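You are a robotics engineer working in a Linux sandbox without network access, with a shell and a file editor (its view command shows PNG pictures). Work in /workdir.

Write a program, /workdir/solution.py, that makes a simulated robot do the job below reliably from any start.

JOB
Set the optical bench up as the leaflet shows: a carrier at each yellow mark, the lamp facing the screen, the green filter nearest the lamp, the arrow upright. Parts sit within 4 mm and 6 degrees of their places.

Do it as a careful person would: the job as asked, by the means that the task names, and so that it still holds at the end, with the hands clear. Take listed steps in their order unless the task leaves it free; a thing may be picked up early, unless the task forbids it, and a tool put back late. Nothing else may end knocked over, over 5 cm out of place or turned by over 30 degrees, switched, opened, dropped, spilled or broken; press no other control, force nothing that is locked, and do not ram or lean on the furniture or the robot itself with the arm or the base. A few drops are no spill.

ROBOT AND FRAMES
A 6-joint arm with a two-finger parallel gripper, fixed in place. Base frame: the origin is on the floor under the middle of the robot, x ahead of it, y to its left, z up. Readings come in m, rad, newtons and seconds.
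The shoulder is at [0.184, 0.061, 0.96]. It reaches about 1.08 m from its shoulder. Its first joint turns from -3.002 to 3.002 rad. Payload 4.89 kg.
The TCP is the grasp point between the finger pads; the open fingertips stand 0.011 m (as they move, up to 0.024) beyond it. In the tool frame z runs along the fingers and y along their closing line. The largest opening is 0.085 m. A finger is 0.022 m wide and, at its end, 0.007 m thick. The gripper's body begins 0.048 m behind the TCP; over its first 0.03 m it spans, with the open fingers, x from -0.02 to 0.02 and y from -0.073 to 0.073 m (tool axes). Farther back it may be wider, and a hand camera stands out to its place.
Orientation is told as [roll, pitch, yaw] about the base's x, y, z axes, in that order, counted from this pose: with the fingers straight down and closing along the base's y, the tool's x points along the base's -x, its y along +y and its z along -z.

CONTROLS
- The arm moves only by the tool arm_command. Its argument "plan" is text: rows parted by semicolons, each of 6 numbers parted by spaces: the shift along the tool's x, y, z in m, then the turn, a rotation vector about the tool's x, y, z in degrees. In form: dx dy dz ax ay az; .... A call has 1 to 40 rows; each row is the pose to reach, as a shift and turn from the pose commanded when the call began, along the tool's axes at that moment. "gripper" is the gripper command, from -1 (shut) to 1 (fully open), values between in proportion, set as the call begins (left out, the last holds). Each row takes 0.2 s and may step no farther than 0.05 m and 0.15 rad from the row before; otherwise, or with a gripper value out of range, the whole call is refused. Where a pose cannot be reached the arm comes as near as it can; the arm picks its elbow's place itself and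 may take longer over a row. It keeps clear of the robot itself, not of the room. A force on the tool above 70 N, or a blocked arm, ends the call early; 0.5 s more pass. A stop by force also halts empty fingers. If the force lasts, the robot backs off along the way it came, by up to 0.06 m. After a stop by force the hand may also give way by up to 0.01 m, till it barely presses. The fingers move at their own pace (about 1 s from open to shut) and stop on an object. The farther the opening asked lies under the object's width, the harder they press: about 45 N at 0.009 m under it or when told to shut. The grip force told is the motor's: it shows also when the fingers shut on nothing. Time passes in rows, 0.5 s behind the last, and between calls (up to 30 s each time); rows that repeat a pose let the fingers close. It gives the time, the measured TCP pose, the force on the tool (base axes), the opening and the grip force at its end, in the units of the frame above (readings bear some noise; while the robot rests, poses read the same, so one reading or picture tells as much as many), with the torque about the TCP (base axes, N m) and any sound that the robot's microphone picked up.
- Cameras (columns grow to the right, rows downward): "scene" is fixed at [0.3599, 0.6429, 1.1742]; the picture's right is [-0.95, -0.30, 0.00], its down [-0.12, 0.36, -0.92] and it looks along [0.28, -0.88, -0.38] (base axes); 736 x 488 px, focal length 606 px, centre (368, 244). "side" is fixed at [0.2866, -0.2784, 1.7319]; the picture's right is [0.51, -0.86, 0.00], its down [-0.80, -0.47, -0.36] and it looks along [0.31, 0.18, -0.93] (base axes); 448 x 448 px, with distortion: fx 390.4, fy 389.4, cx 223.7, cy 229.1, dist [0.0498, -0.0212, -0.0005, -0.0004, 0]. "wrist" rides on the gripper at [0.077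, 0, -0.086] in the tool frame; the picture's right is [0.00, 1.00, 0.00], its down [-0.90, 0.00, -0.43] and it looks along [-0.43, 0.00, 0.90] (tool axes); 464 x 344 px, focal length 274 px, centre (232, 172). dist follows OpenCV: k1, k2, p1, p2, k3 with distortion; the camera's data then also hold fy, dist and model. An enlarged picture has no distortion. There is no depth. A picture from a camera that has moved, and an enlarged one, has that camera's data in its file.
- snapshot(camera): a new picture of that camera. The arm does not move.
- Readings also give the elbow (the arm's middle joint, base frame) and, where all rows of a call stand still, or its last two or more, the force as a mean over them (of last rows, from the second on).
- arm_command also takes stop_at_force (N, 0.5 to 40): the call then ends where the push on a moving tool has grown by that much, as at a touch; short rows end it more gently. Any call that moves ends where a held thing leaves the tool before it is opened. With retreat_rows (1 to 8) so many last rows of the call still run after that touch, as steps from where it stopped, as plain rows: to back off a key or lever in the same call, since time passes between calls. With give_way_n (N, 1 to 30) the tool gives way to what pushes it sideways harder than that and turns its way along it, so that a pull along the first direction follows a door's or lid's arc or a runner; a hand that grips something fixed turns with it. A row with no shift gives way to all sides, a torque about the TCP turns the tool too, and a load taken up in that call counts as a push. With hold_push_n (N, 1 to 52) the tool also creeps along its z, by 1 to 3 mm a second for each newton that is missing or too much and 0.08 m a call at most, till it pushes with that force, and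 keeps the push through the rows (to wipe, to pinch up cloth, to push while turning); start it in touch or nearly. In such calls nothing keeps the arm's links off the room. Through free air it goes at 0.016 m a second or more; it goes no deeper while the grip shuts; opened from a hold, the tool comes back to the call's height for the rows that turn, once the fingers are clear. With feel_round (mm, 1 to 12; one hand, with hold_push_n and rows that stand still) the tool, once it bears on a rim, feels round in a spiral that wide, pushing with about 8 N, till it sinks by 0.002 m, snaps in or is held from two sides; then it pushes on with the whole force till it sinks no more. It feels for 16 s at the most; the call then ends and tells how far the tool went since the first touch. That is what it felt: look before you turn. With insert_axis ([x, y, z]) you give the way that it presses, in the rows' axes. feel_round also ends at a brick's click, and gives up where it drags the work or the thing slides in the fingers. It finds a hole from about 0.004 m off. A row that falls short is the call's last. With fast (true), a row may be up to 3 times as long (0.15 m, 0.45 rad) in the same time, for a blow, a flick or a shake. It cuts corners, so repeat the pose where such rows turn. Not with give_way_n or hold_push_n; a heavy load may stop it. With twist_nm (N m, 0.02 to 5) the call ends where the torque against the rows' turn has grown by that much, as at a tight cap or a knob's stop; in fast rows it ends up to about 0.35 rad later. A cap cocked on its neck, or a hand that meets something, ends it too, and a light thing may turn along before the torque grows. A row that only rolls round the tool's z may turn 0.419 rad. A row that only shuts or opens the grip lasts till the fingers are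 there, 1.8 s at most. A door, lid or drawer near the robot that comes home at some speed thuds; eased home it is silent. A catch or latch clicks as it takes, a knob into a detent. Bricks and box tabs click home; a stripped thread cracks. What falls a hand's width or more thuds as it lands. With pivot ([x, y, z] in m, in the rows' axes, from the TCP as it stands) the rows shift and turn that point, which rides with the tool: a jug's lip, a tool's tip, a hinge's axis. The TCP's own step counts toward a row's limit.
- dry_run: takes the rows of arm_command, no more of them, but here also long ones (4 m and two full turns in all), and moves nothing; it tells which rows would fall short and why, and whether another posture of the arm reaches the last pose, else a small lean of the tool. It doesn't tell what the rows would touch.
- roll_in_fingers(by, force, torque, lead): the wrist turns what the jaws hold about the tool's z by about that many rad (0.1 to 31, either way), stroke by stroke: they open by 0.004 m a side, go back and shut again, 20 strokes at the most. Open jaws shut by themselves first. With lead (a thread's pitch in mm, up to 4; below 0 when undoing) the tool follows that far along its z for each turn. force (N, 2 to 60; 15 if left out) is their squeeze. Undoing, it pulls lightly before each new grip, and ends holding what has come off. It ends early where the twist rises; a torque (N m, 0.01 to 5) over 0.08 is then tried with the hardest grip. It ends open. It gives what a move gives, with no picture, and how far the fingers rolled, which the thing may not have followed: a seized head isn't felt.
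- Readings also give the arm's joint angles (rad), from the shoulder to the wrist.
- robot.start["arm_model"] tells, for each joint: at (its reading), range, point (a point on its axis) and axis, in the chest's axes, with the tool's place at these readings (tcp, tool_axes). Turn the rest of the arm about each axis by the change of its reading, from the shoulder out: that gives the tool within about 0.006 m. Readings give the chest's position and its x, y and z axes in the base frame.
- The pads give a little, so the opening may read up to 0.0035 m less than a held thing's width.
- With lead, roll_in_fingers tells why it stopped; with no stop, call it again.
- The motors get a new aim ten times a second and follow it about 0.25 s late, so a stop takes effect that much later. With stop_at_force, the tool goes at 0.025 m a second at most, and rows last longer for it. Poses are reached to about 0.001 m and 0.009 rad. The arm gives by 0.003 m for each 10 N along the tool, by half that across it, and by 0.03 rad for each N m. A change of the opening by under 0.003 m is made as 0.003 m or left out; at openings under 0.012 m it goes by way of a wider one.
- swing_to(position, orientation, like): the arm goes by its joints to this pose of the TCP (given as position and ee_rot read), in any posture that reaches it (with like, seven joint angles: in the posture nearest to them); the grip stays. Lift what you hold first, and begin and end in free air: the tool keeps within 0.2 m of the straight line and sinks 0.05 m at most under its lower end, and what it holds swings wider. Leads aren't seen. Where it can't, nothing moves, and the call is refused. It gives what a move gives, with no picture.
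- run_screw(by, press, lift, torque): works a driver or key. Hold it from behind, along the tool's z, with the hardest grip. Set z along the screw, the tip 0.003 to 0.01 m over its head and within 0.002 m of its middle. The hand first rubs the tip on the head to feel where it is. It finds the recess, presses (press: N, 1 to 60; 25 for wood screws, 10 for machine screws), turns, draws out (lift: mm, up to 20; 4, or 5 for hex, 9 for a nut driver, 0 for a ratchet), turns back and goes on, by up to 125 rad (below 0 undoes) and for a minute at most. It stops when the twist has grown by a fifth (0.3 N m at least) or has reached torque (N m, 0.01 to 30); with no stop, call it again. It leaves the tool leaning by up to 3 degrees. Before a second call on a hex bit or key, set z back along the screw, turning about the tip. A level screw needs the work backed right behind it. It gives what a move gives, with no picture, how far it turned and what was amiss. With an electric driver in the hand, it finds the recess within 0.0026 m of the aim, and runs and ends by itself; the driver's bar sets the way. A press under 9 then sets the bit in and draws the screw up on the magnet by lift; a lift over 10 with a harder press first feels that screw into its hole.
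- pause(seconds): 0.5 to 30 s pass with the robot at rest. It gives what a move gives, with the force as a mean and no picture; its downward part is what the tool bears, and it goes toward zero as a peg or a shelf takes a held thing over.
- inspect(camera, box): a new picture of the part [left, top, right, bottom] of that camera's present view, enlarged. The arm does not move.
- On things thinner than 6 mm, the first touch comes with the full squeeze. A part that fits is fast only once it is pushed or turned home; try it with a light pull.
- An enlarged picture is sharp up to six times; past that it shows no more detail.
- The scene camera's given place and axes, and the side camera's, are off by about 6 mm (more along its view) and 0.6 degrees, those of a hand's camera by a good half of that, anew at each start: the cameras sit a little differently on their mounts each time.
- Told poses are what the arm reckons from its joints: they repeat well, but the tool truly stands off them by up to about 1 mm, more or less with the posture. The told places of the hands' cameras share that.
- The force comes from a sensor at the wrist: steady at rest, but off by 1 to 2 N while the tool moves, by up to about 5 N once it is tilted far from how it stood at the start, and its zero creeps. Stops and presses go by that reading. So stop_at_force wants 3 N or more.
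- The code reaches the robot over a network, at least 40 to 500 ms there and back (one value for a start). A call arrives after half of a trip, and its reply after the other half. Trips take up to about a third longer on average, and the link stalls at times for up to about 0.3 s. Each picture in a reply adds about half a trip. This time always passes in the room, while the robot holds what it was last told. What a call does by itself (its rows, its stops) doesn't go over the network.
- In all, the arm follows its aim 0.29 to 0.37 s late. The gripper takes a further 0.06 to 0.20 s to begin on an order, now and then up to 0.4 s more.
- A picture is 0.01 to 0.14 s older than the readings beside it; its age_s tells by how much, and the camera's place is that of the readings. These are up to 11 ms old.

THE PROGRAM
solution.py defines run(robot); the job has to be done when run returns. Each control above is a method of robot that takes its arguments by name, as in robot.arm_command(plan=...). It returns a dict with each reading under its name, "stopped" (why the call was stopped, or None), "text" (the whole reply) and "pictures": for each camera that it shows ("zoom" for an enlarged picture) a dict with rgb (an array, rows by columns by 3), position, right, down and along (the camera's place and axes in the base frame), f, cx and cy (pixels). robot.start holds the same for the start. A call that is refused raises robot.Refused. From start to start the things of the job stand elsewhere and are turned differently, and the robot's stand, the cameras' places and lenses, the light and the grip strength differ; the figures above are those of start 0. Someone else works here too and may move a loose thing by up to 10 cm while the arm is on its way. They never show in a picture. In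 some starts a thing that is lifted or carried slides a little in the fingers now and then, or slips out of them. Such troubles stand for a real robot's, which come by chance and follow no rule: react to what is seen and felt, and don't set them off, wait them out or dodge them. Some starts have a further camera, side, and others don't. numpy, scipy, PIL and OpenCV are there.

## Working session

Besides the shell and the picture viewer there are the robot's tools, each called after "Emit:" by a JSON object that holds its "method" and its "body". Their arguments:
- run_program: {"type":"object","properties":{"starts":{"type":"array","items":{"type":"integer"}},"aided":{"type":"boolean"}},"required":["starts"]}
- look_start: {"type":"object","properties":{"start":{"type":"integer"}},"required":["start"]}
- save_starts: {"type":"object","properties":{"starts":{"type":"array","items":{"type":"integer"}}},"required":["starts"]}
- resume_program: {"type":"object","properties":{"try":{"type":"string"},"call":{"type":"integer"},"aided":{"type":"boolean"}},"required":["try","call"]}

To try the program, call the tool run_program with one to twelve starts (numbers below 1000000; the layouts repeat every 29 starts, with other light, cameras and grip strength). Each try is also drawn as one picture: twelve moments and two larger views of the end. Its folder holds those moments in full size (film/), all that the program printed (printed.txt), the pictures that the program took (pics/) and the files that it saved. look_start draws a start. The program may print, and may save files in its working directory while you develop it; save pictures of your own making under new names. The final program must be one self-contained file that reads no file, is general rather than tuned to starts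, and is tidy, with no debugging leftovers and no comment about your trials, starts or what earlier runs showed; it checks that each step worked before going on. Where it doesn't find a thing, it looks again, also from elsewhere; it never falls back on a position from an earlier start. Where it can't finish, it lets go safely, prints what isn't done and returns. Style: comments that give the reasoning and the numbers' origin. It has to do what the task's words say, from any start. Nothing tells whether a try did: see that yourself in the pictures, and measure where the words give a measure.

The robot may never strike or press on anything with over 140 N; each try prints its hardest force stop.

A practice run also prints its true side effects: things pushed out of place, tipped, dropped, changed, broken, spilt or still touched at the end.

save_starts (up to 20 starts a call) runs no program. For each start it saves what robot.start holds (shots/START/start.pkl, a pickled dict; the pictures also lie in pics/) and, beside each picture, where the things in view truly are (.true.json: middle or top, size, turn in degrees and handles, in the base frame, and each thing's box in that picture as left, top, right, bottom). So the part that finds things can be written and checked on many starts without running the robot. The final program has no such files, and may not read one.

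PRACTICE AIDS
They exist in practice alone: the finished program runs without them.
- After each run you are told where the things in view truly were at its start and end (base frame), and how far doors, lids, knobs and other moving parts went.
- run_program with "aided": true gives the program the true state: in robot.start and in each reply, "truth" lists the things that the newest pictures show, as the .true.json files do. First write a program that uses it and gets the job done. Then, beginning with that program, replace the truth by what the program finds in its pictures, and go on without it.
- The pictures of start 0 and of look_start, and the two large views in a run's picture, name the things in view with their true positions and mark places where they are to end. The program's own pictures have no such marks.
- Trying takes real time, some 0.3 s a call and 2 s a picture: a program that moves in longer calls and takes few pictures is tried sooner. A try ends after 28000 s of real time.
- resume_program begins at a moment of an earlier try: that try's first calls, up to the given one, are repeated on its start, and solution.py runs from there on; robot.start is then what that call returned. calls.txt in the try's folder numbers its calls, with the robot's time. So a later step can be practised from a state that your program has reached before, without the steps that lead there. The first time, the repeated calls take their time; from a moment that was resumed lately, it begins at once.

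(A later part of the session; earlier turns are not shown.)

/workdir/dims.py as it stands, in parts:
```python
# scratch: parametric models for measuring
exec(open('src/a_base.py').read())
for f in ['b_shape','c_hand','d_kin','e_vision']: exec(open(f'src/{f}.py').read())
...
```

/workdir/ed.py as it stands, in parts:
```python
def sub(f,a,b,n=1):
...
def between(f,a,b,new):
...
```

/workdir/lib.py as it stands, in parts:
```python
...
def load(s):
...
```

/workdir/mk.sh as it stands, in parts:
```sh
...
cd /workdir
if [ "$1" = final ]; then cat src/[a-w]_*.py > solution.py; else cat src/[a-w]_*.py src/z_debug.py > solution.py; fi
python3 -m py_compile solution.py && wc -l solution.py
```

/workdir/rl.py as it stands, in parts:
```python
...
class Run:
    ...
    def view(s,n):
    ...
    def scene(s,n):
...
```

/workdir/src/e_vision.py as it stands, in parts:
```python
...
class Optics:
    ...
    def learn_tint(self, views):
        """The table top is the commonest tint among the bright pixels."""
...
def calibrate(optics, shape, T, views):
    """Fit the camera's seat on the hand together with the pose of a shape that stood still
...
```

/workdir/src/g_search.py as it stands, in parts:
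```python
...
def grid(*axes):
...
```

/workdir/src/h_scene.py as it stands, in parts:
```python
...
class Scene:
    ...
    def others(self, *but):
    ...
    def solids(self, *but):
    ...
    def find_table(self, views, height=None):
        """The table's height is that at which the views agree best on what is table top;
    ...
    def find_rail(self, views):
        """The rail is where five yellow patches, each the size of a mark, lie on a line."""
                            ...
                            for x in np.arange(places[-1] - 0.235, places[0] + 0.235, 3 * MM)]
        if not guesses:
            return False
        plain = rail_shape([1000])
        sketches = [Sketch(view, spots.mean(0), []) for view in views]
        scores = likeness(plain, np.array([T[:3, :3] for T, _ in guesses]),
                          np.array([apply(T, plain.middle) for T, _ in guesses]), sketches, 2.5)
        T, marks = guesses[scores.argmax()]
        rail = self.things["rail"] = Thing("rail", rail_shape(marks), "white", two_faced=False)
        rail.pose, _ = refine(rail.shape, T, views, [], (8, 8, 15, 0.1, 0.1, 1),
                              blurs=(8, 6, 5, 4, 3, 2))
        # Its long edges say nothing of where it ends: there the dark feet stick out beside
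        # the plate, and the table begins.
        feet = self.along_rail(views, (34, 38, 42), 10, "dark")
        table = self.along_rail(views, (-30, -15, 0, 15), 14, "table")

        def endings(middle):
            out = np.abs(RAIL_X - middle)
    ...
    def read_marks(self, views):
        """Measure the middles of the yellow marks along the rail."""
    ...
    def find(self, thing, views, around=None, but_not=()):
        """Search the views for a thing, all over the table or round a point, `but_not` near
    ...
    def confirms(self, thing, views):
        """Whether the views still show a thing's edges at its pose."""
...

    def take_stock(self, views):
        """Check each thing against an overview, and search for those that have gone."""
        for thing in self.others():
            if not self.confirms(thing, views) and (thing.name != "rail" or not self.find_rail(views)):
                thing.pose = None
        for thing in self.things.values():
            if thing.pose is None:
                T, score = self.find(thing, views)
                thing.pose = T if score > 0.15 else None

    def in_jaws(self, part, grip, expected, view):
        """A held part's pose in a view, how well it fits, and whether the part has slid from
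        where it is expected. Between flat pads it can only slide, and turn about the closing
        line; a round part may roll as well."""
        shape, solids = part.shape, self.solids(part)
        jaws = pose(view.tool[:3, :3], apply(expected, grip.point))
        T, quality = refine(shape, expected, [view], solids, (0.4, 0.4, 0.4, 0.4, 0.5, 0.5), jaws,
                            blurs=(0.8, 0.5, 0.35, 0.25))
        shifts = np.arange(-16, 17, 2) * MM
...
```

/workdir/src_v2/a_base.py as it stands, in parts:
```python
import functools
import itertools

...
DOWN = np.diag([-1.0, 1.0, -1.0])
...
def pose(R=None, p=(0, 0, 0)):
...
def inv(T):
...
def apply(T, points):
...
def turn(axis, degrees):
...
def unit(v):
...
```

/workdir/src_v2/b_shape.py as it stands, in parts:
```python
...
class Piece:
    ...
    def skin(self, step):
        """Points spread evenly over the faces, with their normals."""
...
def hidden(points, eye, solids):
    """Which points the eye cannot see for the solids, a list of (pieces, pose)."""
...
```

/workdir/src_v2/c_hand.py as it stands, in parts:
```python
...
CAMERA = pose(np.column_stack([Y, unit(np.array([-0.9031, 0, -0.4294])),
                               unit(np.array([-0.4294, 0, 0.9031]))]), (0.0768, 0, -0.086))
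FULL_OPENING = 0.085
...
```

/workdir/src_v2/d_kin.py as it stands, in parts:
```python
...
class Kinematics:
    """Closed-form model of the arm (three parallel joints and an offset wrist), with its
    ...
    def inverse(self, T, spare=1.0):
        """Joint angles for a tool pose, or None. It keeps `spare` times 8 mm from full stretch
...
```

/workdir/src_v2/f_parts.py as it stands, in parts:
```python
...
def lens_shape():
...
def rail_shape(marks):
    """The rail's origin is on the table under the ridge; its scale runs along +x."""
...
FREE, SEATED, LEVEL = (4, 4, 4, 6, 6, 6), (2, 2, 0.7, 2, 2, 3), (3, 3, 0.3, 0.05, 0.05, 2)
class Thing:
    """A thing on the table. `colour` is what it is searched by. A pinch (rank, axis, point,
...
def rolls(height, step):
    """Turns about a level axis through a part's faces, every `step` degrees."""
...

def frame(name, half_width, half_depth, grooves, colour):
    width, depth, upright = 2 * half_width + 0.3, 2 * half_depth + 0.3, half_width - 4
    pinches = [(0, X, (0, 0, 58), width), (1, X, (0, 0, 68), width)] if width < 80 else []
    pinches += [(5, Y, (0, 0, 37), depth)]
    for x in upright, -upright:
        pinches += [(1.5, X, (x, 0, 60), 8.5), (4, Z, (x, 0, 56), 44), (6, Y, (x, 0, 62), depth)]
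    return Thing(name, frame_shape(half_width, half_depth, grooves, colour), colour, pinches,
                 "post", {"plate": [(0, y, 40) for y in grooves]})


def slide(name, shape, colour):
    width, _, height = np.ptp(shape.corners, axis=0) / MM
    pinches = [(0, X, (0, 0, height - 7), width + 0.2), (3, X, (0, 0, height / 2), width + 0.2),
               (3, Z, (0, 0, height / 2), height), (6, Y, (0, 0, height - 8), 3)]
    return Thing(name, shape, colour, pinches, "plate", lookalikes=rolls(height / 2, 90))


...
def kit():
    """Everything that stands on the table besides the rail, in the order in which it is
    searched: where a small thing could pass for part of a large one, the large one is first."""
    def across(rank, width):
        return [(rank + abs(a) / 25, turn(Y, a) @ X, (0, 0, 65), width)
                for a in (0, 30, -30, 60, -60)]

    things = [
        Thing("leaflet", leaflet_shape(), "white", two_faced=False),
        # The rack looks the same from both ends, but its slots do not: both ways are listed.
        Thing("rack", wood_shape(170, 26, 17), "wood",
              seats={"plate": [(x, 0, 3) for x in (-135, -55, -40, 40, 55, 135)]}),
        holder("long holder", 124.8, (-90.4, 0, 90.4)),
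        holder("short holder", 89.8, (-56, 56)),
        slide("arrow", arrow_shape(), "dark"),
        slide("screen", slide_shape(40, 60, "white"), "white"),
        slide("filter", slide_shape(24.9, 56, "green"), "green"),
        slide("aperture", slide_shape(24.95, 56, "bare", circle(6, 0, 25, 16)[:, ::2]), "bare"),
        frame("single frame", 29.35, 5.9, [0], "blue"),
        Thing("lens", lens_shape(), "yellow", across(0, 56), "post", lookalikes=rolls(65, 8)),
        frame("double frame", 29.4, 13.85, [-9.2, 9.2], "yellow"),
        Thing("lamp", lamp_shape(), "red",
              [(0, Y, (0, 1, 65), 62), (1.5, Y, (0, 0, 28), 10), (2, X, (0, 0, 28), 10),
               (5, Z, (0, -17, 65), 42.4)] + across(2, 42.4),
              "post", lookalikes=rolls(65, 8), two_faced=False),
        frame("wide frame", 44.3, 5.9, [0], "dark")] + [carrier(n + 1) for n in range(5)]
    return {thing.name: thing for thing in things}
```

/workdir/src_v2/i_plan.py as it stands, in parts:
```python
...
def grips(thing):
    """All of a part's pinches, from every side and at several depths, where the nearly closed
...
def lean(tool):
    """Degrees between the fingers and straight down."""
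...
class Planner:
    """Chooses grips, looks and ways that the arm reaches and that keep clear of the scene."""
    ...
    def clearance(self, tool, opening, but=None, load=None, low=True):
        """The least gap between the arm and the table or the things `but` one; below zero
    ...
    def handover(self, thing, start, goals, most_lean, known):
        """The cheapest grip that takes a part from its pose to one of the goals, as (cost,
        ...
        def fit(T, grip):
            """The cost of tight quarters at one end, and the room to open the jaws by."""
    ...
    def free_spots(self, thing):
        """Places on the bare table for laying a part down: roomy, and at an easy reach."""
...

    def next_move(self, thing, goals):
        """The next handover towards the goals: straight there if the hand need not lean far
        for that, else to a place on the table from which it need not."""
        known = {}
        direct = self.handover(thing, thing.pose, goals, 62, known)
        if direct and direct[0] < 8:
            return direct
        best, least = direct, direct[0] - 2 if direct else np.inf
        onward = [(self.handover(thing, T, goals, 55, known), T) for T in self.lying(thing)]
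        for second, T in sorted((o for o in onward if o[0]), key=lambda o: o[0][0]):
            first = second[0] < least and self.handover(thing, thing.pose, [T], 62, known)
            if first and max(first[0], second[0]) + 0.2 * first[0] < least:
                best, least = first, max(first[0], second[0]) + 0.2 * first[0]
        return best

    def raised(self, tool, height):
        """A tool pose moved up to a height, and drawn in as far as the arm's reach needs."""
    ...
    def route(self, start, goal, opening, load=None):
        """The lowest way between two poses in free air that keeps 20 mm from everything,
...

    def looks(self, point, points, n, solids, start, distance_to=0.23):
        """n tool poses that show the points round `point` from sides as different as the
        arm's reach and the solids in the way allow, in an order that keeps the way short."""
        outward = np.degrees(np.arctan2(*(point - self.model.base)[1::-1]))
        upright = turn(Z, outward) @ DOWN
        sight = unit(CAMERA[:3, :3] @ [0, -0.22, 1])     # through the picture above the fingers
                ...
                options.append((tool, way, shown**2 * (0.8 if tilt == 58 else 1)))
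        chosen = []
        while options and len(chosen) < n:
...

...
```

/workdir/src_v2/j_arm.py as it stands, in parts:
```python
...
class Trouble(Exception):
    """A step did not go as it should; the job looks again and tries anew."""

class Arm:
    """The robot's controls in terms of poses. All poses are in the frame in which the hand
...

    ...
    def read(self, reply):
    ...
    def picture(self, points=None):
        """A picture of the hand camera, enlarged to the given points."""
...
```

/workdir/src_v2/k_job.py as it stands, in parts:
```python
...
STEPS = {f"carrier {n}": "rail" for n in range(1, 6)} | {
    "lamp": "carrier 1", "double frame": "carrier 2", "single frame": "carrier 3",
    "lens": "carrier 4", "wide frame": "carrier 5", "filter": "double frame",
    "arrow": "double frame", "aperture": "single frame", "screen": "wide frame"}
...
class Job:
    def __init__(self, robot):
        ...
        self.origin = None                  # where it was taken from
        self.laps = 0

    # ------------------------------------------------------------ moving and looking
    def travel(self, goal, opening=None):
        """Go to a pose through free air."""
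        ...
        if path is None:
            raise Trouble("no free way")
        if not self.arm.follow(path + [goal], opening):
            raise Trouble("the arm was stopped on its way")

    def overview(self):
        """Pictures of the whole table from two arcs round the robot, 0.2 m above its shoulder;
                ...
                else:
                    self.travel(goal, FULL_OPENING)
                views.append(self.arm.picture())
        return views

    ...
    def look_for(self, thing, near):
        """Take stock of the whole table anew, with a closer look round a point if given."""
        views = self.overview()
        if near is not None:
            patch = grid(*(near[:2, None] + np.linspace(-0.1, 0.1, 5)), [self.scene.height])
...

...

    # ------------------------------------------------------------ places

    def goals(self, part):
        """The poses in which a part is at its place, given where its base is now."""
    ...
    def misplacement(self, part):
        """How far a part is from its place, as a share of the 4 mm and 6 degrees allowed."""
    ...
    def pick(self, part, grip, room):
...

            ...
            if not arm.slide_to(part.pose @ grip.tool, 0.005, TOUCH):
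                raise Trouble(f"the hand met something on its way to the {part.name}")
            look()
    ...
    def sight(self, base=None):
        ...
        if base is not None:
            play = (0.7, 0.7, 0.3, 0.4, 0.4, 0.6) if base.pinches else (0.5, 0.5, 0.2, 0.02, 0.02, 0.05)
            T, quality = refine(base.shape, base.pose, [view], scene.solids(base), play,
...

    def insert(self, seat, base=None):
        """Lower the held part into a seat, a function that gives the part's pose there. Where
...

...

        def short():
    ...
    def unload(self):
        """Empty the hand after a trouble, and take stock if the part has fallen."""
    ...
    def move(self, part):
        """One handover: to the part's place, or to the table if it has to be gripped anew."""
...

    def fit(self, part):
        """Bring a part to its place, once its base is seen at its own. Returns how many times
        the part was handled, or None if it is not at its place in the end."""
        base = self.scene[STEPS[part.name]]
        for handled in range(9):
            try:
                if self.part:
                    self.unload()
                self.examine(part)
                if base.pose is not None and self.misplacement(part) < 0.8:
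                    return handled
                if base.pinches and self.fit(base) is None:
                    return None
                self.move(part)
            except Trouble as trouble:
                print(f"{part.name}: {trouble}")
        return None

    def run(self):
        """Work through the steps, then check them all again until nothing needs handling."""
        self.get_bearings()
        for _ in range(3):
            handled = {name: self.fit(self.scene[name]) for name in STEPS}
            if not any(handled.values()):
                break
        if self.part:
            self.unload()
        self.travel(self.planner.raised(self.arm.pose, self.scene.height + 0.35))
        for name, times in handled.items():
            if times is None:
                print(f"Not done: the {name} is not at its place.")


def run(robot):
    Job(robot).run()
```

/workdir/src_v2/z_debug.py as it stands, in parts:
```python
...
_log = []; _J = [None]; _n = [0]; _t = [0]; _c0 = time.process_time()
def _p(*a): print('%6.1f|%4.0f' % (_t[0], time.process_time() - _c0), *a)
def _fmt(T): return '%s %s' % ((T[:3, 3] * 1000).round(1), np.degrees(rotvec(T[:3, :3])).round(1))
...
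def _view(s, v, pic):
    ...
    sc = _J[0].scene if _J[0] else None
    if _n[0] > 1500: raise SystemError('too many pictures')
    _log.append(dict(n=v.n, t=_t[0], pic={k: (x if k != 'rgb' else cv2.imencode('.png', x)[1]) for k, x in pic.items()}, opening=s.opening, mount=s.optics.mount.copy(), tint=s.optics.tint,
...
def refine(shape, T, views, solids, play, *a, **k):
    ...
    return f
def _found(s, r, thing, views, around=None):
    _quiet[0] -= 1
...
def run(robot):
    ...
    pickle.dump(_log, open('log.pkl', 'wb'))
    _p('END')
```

View /tmp/a.png

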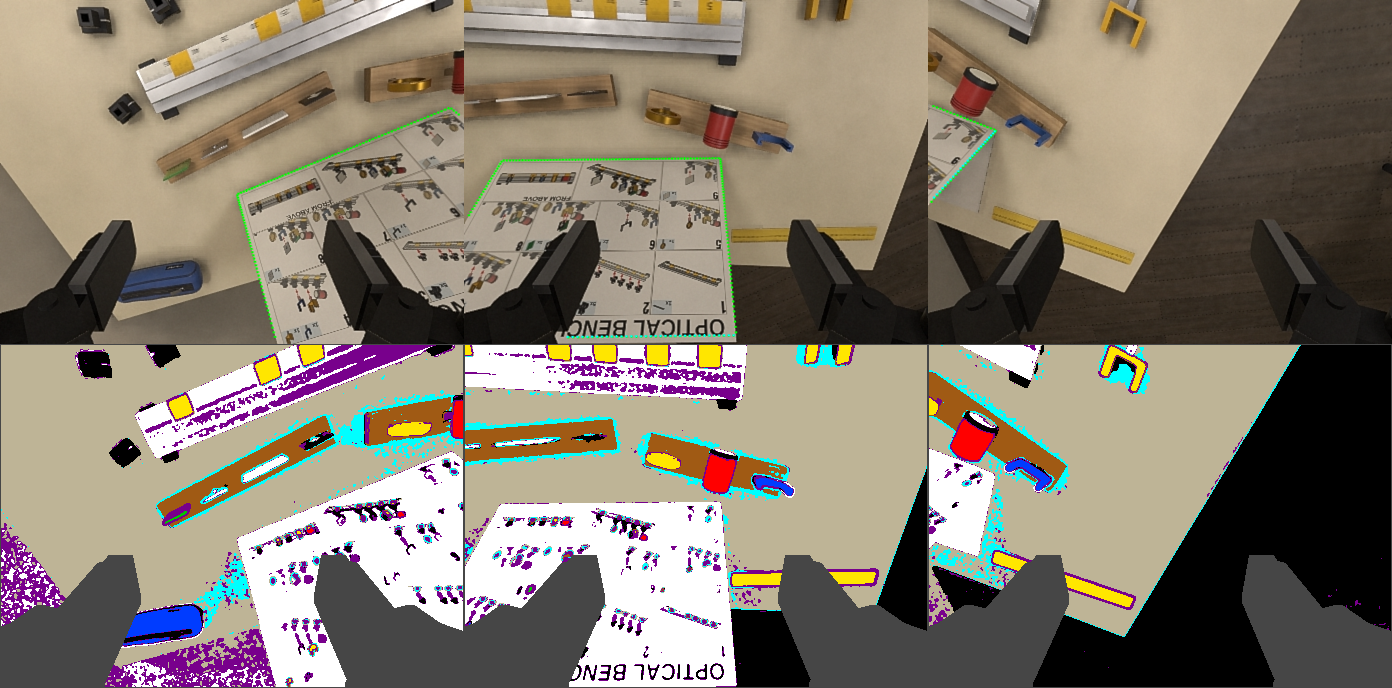

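```bash
cd /workdir; sed -n 335,360p runs/012_start6/printed.txt | cut -c1-150; grep -n -B12 -A8 "NO PLAN" runs/012_start9/printed.txt | head -50 | cut -c1-170
```

```text
1315.9| 225 == double frame
1329.4| 225   find double frame v206 0.64 ([0.7465, 0.0691, 0.8241], 0)
1329.4| 225    fit double frame v206 q 0.81 d [ 0.  -0.  -0.1] [-0.   0.  -0.1]
1329.4| 225   mis 0.23 [ 0.9 -0.  -0. ] [-0.1  0.1 -0.3]
1329.4| 227   plan 1.9 rank 1.8 w 50 lean 1 0 room 0.008 0.008 direct
1337.9| 227    fit arrow v207 q 0.91 d [0.  0.1 0. ] [ 0.   0.1 -0. ]
1342.2| 227    fit arrow v208 q 0.92 d [ 0.  -0.3  0.1] [ 0.   0.1 -0.1]
1342.2| 227    settle [0.8 0.  0.2] [ 0.1 -0.2 -0. ]
1345.7| 227    jaws 41.0 -> 50.0 43N [0.5, -0.4, -0.9]
1349.0| 228    held v209 q 0.82 [ 0.2 -0.5 -0.3] [-0.2 -1.7 -0. ] SLID 0.8 2.0
1356.7| 229    held v210 q 0.81 [ 0.6 -0.5 -0.6] [-0.1 -1.9 -0.1] 
1356.7| 229    fit double frame v210 q 0.77 d [-0.7 -0.5 -0.1] [ 0.1 -0.2  0. ]
1362.0| 229    held v211 q 0.81 [ 0.7 -0.6 -0.7] [-0.2 -2.  -0.1] 
1362.0| 229    fit double frame v211 q 0.75 d [-0.2 -0.2 -0.2] [ 0. -0.  0.]
1367.9| 229    settle [-0.1  0.1  0. ] [-0.1  0.   0.3]
1374.0| 229    in, short -0.1 [-0.4, -1.7, 2.1]
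1375.9| 229    jaws 66.0 -> 65.6 0N [-0.1, -1.0, -0.7]
1391.0| 231   find arrow v214 0.26 ([0.7251, 0.1122, 0.7422], 90)
1391.0| 231    fit arrow v214 q 0.16 d [ 0.1 -0.  -0. ] [ 0.  -0.   0.1]
arrow: no free way
arrow: no free way
arrow: no free way
arrow: no free way
arrow: no free way
arrow: no free way
arrow: no free way
473-1702.4| 247    jaws 13.0 -> 21.9 30N [-1.7, -0.7, 0.7]
474-1705.5| 248    held v310 q 0.82 [ 0.2 -0.7  0.3] [-0.6 -0.4  0. ] 
475-1709.8| 249    held v311 q 0.86 [ 0.1 -0.7  0.6] [-0.6 -0.4 -0. ] 
476-1709.8| 249    fit rail v311 q 0.62 d [ 0.2 -0.1  0. ] [0. 0. 0.]
477-1713.0| 250    held v312 q 0.86 [ 0.2 -0.7  0.4] [-0.6 -0.5  0. ] 
478-1713.0| 250    fit rail v312 q 0.58 d [ 0.2 -0.2  0. ] [0. 0. 0.]
479-1713.0| 250    settle [ 0.2  0.1 -0.2] [-0.  -0.2 -0.3]
480-1718.3| 250    in, short -0.1 [-1.4, -0.3, 2.5]
481-1719.9| 250    jaws 38.0 -> 38.1 0N [-1.0, 0.3, -0.3]
482-1736.3| 251   find carrier 4 v315 0.54 ([0.6515, -0.0872, 0.7844], 0)
483-1736.3| 251    fit carrier 4 v315 q 0.83 d [-0. -0. -0.] [-0. -0.  0.]
484-1736.3| 251   mis 0.14 [-0.5  0.1  0. ] [ 0.4 -0.1 -0.6]
485:1736.3| 255   NO PLAN
486-lens: no grip on the lens is free
487-1754.5| 256   find lens v318 0.53 ([0.6886, -0.0443, 0.7727], 103)
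488-1754.5| 256    fit lens v318 q 0.70 d [ 0.  0. -0.] [ 0. -0.  0.]
489-1754.5| 256 == carrier 4
490-1767.5| 257   find carrier 4 v321 0.55 ([0.6514, -0.0874, 0.7843], 1)
491-1767.5| 257    fit carrier 4 v321 q 0.83 d [-0. -0.  0.] [ 0.  -0.1  0. ]
492-1767.5| 257   mis 0.13 [-0.4  0.1 -0. ] [ 0.6  0.  -0.5]
493:1767.5| 261   NO PLAN
494-lens: no grip on the lens is free
495-1792.3| 262   find lens v324 0.56 ([0.6885, -0.0443, 0.7725], 103)
496-1792.3| 262    fit lens v324 q 0.71 d [-0.  0. -0.] [ 0.  -0.1  0. ]
497-1792.3| 262 == carrier 4
498-1804.5| 262   find carrier 4 v327 0.52 ([0.6514, -0.0872, 0.7845], 0)
499-1804.5| 262    fit carrier 4 v327 q 0.82 d [-0. -0.  0.] [-0.  -0.1 -0. ]
500-1804.5| 262   mis 0.14 [-0.5  0.1  0.1] [ 0.6 -0.1 -0.5]
501:1804.5| 266   NO PLAN
502-lens: no grip on the lens is free
503-1820.3| 266   find lens v330 0.52 ([0.6885, -0.0443, 0.7724], 103)
504-1820.3| 266    fit lens v330 q 0.69 d [ 0.  0. -0.] [ 0.1 -0.1 -0. ]
505-1820.3| 266 == carrier 4
506-1832.6| 267   find carrier 4 v333 0.54 ([0.6514, -0.0874, 0.7844], 0)
507-1832.6| 267    fit carrier 4 v333 q 0.82 d [ 0. -0.  0.] [-0.  -0.1 -0. ]
508-1832.6| 267   mis 0.13 [-0.4  0.1  0. ] [ 0.5 -0.1 -0.6]
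509:1832.6| 270   NO PLAN
510-lens: no grip on the lens is free
511-1848.2| 271   find lens v336 0.55 ([0.6887, -0.0443, 0.7727], 103)
512-1848.2| 272    fit lens v336 q 0.72 d [ 0.  0. -0.] [ 0. -0.  0.]
513-1848.2| 272 == carrier 4
514-1861.5| 272   find carrier 4 v339 0.54 ([0.6515, -0.0872, 0.7842], 0)
515-1861.5| 272    fit carrier 4 v339 q 0.83 d [-0. -0.  0.] [-0.  0.  0.]
516-1861.5| 272   mis 0.16 [-0.6  0.1 -0.2] [ 0.3 -0.  -0.5]
517:1861.5| 277   NO PLAN
518-lens: no grip on the lens is free
519-1884.8| 278   find lens v342 0.54 ([0.6888, -0.0443, 0.7723], 103)
520-1884.8| 278    fit lens v342 q 0.72 d [ 0.  0. -0.] [ 0.  -0.1  0. ]
521-1884.8| 278 == carrier 4
522-1896.8| 279   find carrier 4 v345 0.55 ([0.6513, -0.0873, 0.7843], 1)
```

```bash
cd /workdir; python3 rl.py runs/012_start9 316 317r 318; cat > tt.py <<'E'
exec(open('rl.py').read().split("if __name__")[0])
R=Run('runs/012_start6');S=R.scene(214);st=load(6)[3];K=Kinematics(st);P=Planner(K,S)
S['arrow'].pose=R.log[214]['fits'][0][1];a=S['arrow'];cur=R.view(214).tool
print(S['leaflet'].pose is None, lean(cur),K.inverse(cur))
pts=apply(a.pose,a.shape.skin);L=P.looks(a.middle,pts[::20],3,S.solids(a),cur)
for T in L:
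    print(T[:3,3],lean(T),K.inverse(T),P.clearance(T,0.085,low=False),P.route(cur,T,0.085) is None)
print(P.clearance(cur,0.085,low=False))
E
python3 tt.py
```

```text
False 33.2113761656168 [-0.4146  0.4107  1.6126  2.0282  0.9912 -0.6153]
[0.6464 0.0989 0.8575] 44.97757529976063 [-0.1546  0.5047  2.3156  3.579   1.3454 -0.2315] 0.025 False
[0.6752 0.1916 0.8465] 48.51149081085974 [0.3527 0.6705 1.8857 2.9751 2.3303 0.1797] 0.025 False
[0.8066 0.1568 0.8475] 32.265517857157455 [0.116  1.1766 0.4529 1.1292 1.841  0.083 ] 0.021483013545068545 True
0.025
```

View /tmp/a.png

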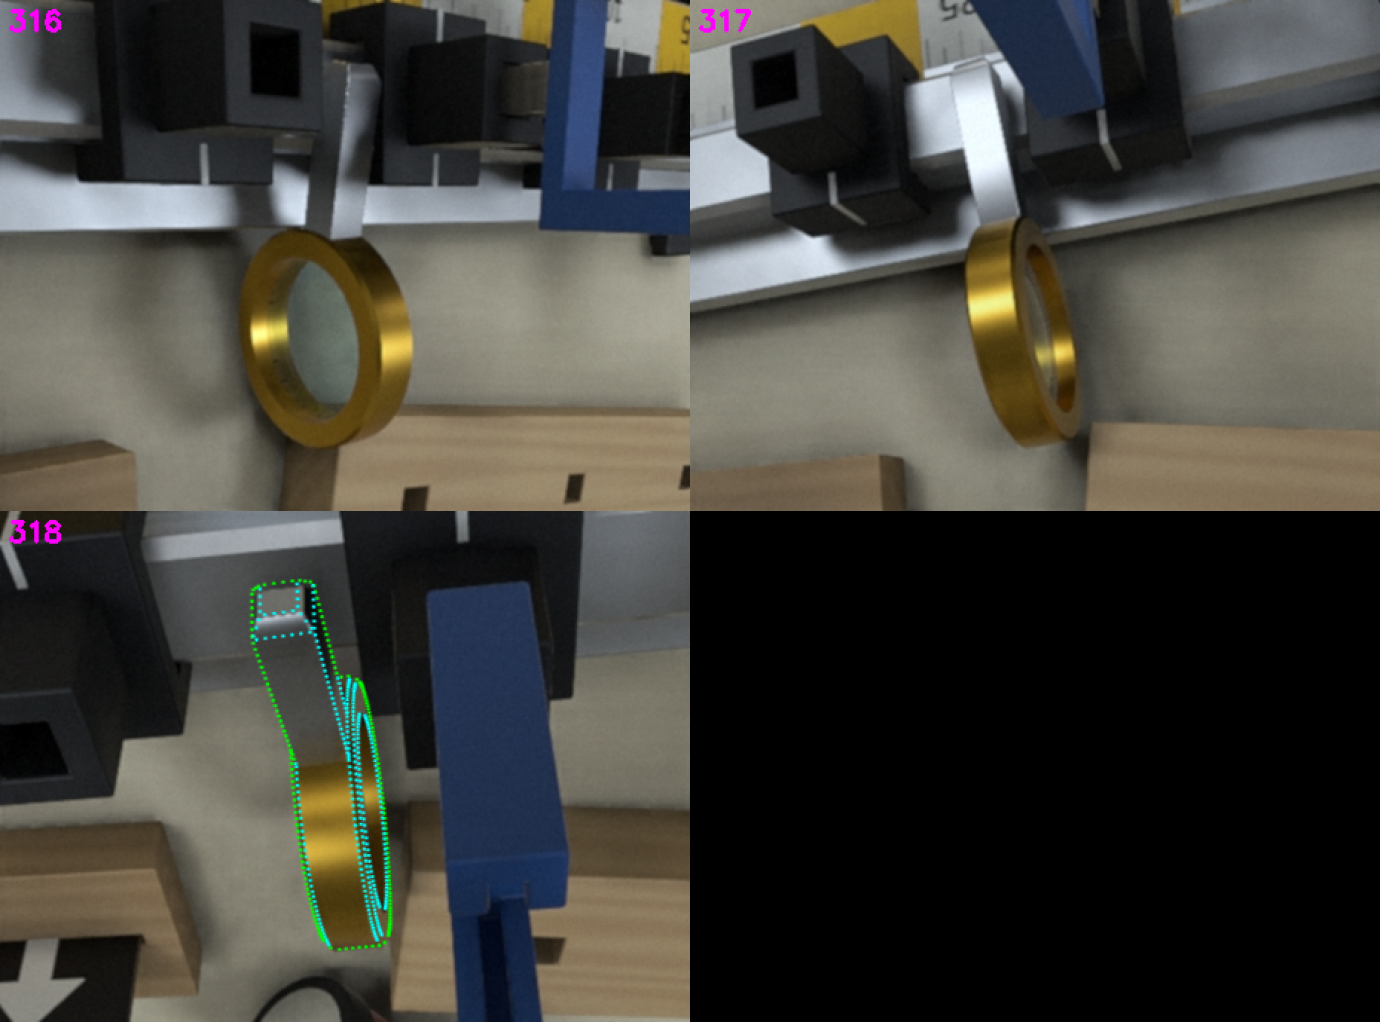

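```bash
cd /workdir; cat > /tmp/e.py <<'E'
exec(open('/workdir/ed.py').read())
# ---- parts: rescue pinches
sub('f_parts.py','''def frame(name, half_width, half_depth, grooves, colour):''','''BY_THE_POST = [(5.5, axis, (0, 0, 27), 10) for axis in (X, Y)]


def frame(name, half_width, half_depth, grooves, colour):''')
sub('f_parts.py','''    pinches += [(5, Y, (0, 0, 37), depth)]
''','''    pinches += [(5, Y, (0, 0, 37), depth)] + BY_THE_POST
''')
sub('f_parts.py','''               (3, Z, (0, 0, height / 2), height), (6, Y, (0, 0, height - 8), 3)]
''','''               (3, Z, (0, 0, height / 2), height), (4, X, (0, 0, 7), width + 0.2)]
    pinches += [(6, Y, (x, 0, z), 3) for x in (8 - width / 2, width / 2 - 8) for z in (8, height - 8)]
''')
sub('f_parts.py','''        Thing("lens", lens_shape(), "yellow", across(0, 56), "post", lookalikes=rolls(65, 8)),
''','''        Thing("lens", lens_shape(), "yellow", across(0, 56) + rim + BY_THE_POST, "post",
              lookalikes=rolls(65, 8)),
''')
sub('f_parts.py','''    things = [
        Thing("leaflet"''','''    rim = [(5, Y, 65 * Z + turn(Y, a) @ (23 * Z), 12) for a in range(-135, 136, 45)]
    things = [
        Thing("leaflet"''')
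# ---- scene
between('h_scene.py','    def take_stock(','    def in_jaws(','''    def locate(self, thing, views, but_not=()):
        """Search the whole table for a thing. The search is one of chance, and what never gets
        a closer look is given more rounds of it."""
        thing.pose = None
        for _ in range(1 if thing.pinches else 4):
            thing.pose, score = self.find(thing, views, but_not=but_not)
            if score > 0.36:
                break
        if score < 0.15:
            thing.pose = None

    def take_stock(self, views, but_not=None):
        """Check each thing against an overview, and search for those that have gone.
        `but_not` gives for some things the points near which they are known not to be."""
        if not self.confirms(self["rail"], views):
            self.find_rail(views)
        for thing in self.others(self["rail"]):
            if not self.confirms(thing, views):
                thing.pose = None
        for thing in self.things.values():
            if thing.pose is None:
                self.locate(thing, views, (but_not or {}).get(thing, ()))

''')
sub('h_scene.py','''        rail = self.things["rail"] = Thing("rail", rail_shape(marks), "white", two_faced=False)
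''','''        rail = self.things.setdefault("rail", Thing("rail", plain, "white", two_faced=False))
        rail.shape = rail_shape(marks)
''')
# ---- planner
sub('i_plan.py','''    def next_move(self, thing, goals):
        """The next handover towards the goals: straight there if the hand need not lean far
        for that, else to a place on the table from which it need not."""''','''    def freed(self, thing):
        """Poses on the bare table in which a part is tilted just as it is now."""
        shape, R = thing.shape, thing.pose[:3, :3]
        height = -((shape.corners - shape.middle) @ R[2]).min()
        return [pose(turn(Z, yaw) @ R, spot + height * Z - turn(Z, yaw) @ R @ shape.middle)
                for spot in self.free_spots(thing) for yaw in range(0, 360, 45)]

    def next_move(self, thing, goals):
        """The next handover towards the goals: straight there if the hand need not lean far
        for that, else to a place on the table from which it need not, else just out into the
        open, where the part comes to rest as it will."""''')
sub('i_plan.py','''                best, least = first, max(first[0], second[0]) + 0.2 * first[0]
        return best
''','''                best, least = first, max(first[0], second[0]) + 0.2 * first[0]
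        return best or self.handover(thing, thing.pose, self.freed(thing), 62, known)
''')
between('i_plan.py','    def looks(','        chosen = []','''    def looks(self, point, points, n, solids, start, distance_to, spin):
        """n tool poses that show the points round `point` from sides as different as the
        arm's reach and the solids in the way allow, in an order that keeps the way short.
        The wrist is turned by `spin` degrees from its easiest pose."""
        outward = np.degrees(np.arctan2(*(point - self.model.base)[1::-1]))
        upright = turn(Z, outward + spin) @ DOWN
        sight = unit(CAMERA[:3, :3] @ [0, -0.22, 1])     # through the picture above the fingers
        options = []
        for tilt, around in [(0, 0), *itertools.product((22, 42, 58), range(0, 360, 45))]:
            way = turn(Z, outward + around) @ turn(Y, tilt) @ -Z
            R = Rotation.align_vectors([way], [upright @ sight])[0].as_matrix() @ upright
            for farther in 0, 0.06, 0.12:
                eye = point - (distance_to + farther) * way
                tool = pose(R, eye - R @ CAMERA[:3, 3])
                if (lean(tool) < 62 and self.model.inverse(tool, 2) is not None
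                        and self.clearance(tool, FULL_OPENING, low=False) > 0.02):
                    shown = 1 - hidden(points, eye, solids).mean()
                    options.append((tool, way, shown**2 * (1 - 4 * farther - 0.2 * (tilt > 45))))
                    break
''')
# ---- arm
sub('j_arm.py','''class Arm:''','''class NoWay(Trouble):
    """No free way leads to a pose; the arm has not moved."""


class Arm:''')
# ---- job
sub('k_job.py','raise Trouble("no free way")','raise NoWay("no free way")')
between('k_job.py','''                else:
                    self.travel(goal, FULL_OPENING)''','    # ------------------------------------------------------------ places','''                else:
                    with contextlib.suppress(NoWay):
                        self.travel(goal, FULL_OPENING)
                views.append(self.arm.picture())
        return views

    def close_ups(self, thing, points, distance_to=0.23, spin=0):
        """Enlarged pictures of some points of a thing, from up to three sides."""
        middle = (points.min(0) + points.max(0)) / 2
        some = points[::len(points) // 60 + 1]
        views = []
        for tool in self.planner.looks(middle, some, 3, self.scene.solids(thing), self.arm.pose,
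                                       distance_to, spin):
            with contextlib.suppress(NoWay):
                self.travel(tool, FULL_OPENING)
                views.append(self.arm.picture(middle + 1.15 * (points - middle)))
        return views

    def get_bearings(self):
        """Find the table and the rail, measure the camera's seat on it, and find the rest."""
        scene, views = self.scene, []
        for _ in range(3):
            views += self.overview()
            self.arm.optics.learn_tint(views)
            scene.find_table(views)
            if scene.find_rail(views):
                break
        else:
            raise Trouble("the rail is not to be seen")
        rail, leaflet = scene["rail"], scene["leaflet"]
        scene.height = rail.pose[2, 3]
        scene.locate(leaflet, views)        # the one thing tall enough to be in the way
        # Only a turn of the wrist tells a camera that sits aside from a rail that lies aside.
        end = apply(rail.pose, rail.shape.skin[rail.shape.skin[:, 0] < -0.13])
        ends = [view for spin in (-115, 0, 115) for view in self.close_ups(rail, end, 0.28, spin)]
        for _ in range(2):
            rail.pose = calibrate(self.arm.optics, rail.shape, rail.pose, views + ends)
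            scene.read_marks(views)
        scene.find_table(views, rail.pose[2, 3])
        leaflet.pose = None
        scene.take_stock(views)
        # The carriers are alike: number them along the rail, which keeps their ways short.
        carriers = [scene[name] for name, base in STEPS.items() if base == "rail"]
        found = sorted((c.pose for c in carriers if c.pose is not None),
                       key=lambda T: (inv(rail.pose) @ T)[0, 3])
        for carrier, T in itertools.zip_longest(carriers, found):
            carrier.pose = T

    def look_for(self, thing, near=None, but_not=()):
        """Take stock of the whole table anew, with a closer look round a point if given."""
        views = self.overview()
        if near is not None:
            patch = grid(*(near[:2, None] + np.linspace(-0.1, 0.1, 5)), [self.scene.height])
            views += self.close_ups(thing, patch.reshape(-1, 3), 0.3)
        self.scene.take_stock(views, {thing: but_not})

    def examine(self, thing):
        """Measure a part's pose from close by. If it is not there, look for it all over."""
        scene, mistaken = self.scene, []
        for _ in range(6):
            if thing.pose is None:
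                self.look_for(thing, mistaken[0] if mistaken else None, mistaken)
            if thing.pose is None:
                continue
            expected = thing.middle
            views = self.close_ups(thing, apply(thing.pose, thing.shape.skin))
            T, score = scene.find(thing, views, expected) if len(views) > 1 else (None, 0)
            if score < 0.22:
                thing.pose = None
                mistaken.append(expected)
                continue
            thing.pose, quality = refine(thing.shape, T, views, scene.solids(thing), FREE,
                                         blurs=(0.6, 0.4, 0.3))
            if np.linalg.norm(thing.middle - expected) > 0.02:
                self.look_for(thing)        # someone has been here, and may have moved more
            elif quality > 0.5:
                return
            else:
                thing.pose = None
        raise Trouble(f"the {thing.name} is not to be found")

''')
between('k_job.py','''            play = (0.7, 0.7, 0.3, 0.4, 0.4, 0.6) if base.pinches''','    def insert(','''            play = (0.7, 0.7, 0.3, 0.4, 0.4, 0.6) if base.pinches else (1, 1, 0.2, 0.02, 0.02, 0.05)
            T, quality = refine(base.shape, base.pose, [view], scene.solids(base), play,
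                                blurs=(1.5, 1, 0.6, 0.35, 0.25))
            if quality < 0.3:
                self.doubts = True
                raise Trouble(f"the {base.name} is no longer where it was")
            base.pose = T

''')
sub('k_job.py','''        self.laps = 0
''','''        self.doubts = False                 # whether something unforeseen calls for taking stock
        self.laps = 0
''')
sub('k_job.py','''        views = self.overview()
        if near is not None:''','''        views, self.doubts = self.overview(), False
        if near is not None:''')
sub('k_job.py','''            raise Trouble("the arm was stopped on its way")''','''            self.doubts = True
            raise Trouble("the arm was stopped on its way")''')
sub('k_job.py','''                raise Trouble(f"the hand met something on its way to the {part.name}")''','''                self.doubts = True
                raise Trouble(f"the hand met something on its way to the {part.name}")''')
between('k_job.py','    def fit(self',None,'''    def fit(self, part):
        """Bring a part to its place, once its base is seen at its own. Returns how many times
        the part was handled, or None if it is not at its place in the end."""
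        base, troubles = self.scene[STEPS[part.name]], collections.Counter()
        for handled in range(10):
            try:
                if self.part:
                    self.unload()
                if self.doubts:
                    self.look_for(part)
                self.examine(part)
                if base.pose is not None and self.misplacement(part) < 0.8:
                    return handled
                if base.pinches and self.fit(base) is None:
                    break
                self.move(part)
            # A picture that shows too little of a thing can leave a fit without a solution.
            except (Trouble, ValueError) as trouble:
                print(f"{part.name}: {trouble}")
                troubles[str(trouble)] += 1
                if troubles[str(trouble)] == 3:
                    break
        return None

    def withdraw(self):
        """End with an empty hand, well above the bench."""
        if self.part:
            self.unload()
        self.travel(self.planner.raised(self.arm.pose, self.scene.height + 0.35))

    def run(self):
        """Work through the steps, then check them all again until nothing needs handling."""
        handled = dict.fromkeys(STEPS)
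        try:
            self.get_bearings()
            for _ in range(4):
                handled = {name: self.fit(self.scene[name]) for name in STEPS}
                if not any(handled.values()):
                    break
            self.withdraw()
        except Trouble as trouble:
            print(f"Stopped: {trouble}.")
        for name, times in handled.items():
            if times is None:
                print(f"Not done: the {name} is not at its place.")


def run(robot):
    Job(robot).run()
''')
sub('a_base.py','import functools\n','import collections\nimport contextlib\nimport functools\n')
# debug layer
sub('z_debug.py',"if _n[0] > 1500:","if _n[0] > 520:")
sub('z_debug.py',"def _p(*a): print('%6.1f|%4.0f' % (_t[0], time.process_time() - _c0), *a)","""_f = open('log.txt', 'w'); _print = print
def _p(*a): _print('%6.1f|%4.0f' % (_t[0], time.process_time() - _c0), *a, file=_f, flush=True)
def print(*a): _print(*a, file=_f, flush=True); _print('%.0f' % _t[0], *a)""")
sub('z_debug.py',"def _found(s, r, thing, views, around=None):","def _found(s, r, thing, views, around=None, but_not=()):")
sub('z_debug.py',"    _p('END')","    import resource\n    _p('END'); _print('END', _n[0], 'pics', int(time.process_time() - _c0), 'cpu', resource.getrusage(0).ru_maxrss // 1000, 'MB')")
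E
python3 /tmp/e.py; sed -i 's/printed.txt/log.txt/g' st.sh; ./mk.sh; cat > tt.py <<'E'
exec(open('rl.py').read().split("if __name__")[0])
R=Run('runs/012_start9');S=R.scene(322);st=load(6)[3];K=Kinematics(st);P=Planner(K,S)
J=Job.__new__(Job);J.scene=S;l=S['lens'];g=J.goals(l);t=time.time();m=P.next_move(l,g);print(time.time()-t)
c,gr,r0,goal,r1=m;print(c,gr.rank,gr.width,lean(l.pose@gr.tool),lean(goal@gr.tool),any(goal is T for T in g),goal)
for n,t in kit().items():
    if t.pinches: t0=time.time();print(n,len(grips(t)),'%.1f'%(time.time()-t0))
E
python3 tt.py
```

```text
2062 solution.py
6.835860967636108
9.983683329700415 5.0 0.012 50.52078845651695 52.50000000000001 True [[ 0.999  -0.0445  0.      0.6514]
 [ 0.0445  0.999   0.     -0.0874]
 [ 0.      0.      1.      0.7845]
 [ 0.      0.      0.      1.    ]]
arrow 2880 0.7
screen 2468 0.7
filter 2880 0.6
aperture 2880 0.6
single frame 2900 1.1
lens 3564 1.5
double frame 2506 1.2
lamp 1480 1.4
wide frame 2080 0.8
carrier 1 1012 0.4
carrier 2 1012 0.3
carrier 3 1012 0.3
carrier 4 1012 0.3
carrier 5 1012 0.3
```

```bash
cd /workdir; (while true; do echo "$(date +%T) $(free -m | awk '/Mem/{print $3}') $(ps -eo rss,pcpu,comm --sort=-rss | awk 'NR>1&&NR<9{printf "%s:%d/%s ", $3,$1/1000,$2}')"; sleep 30; done > /tmp/mon.txt 2>&1 &)
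```

```text
(no output)
```

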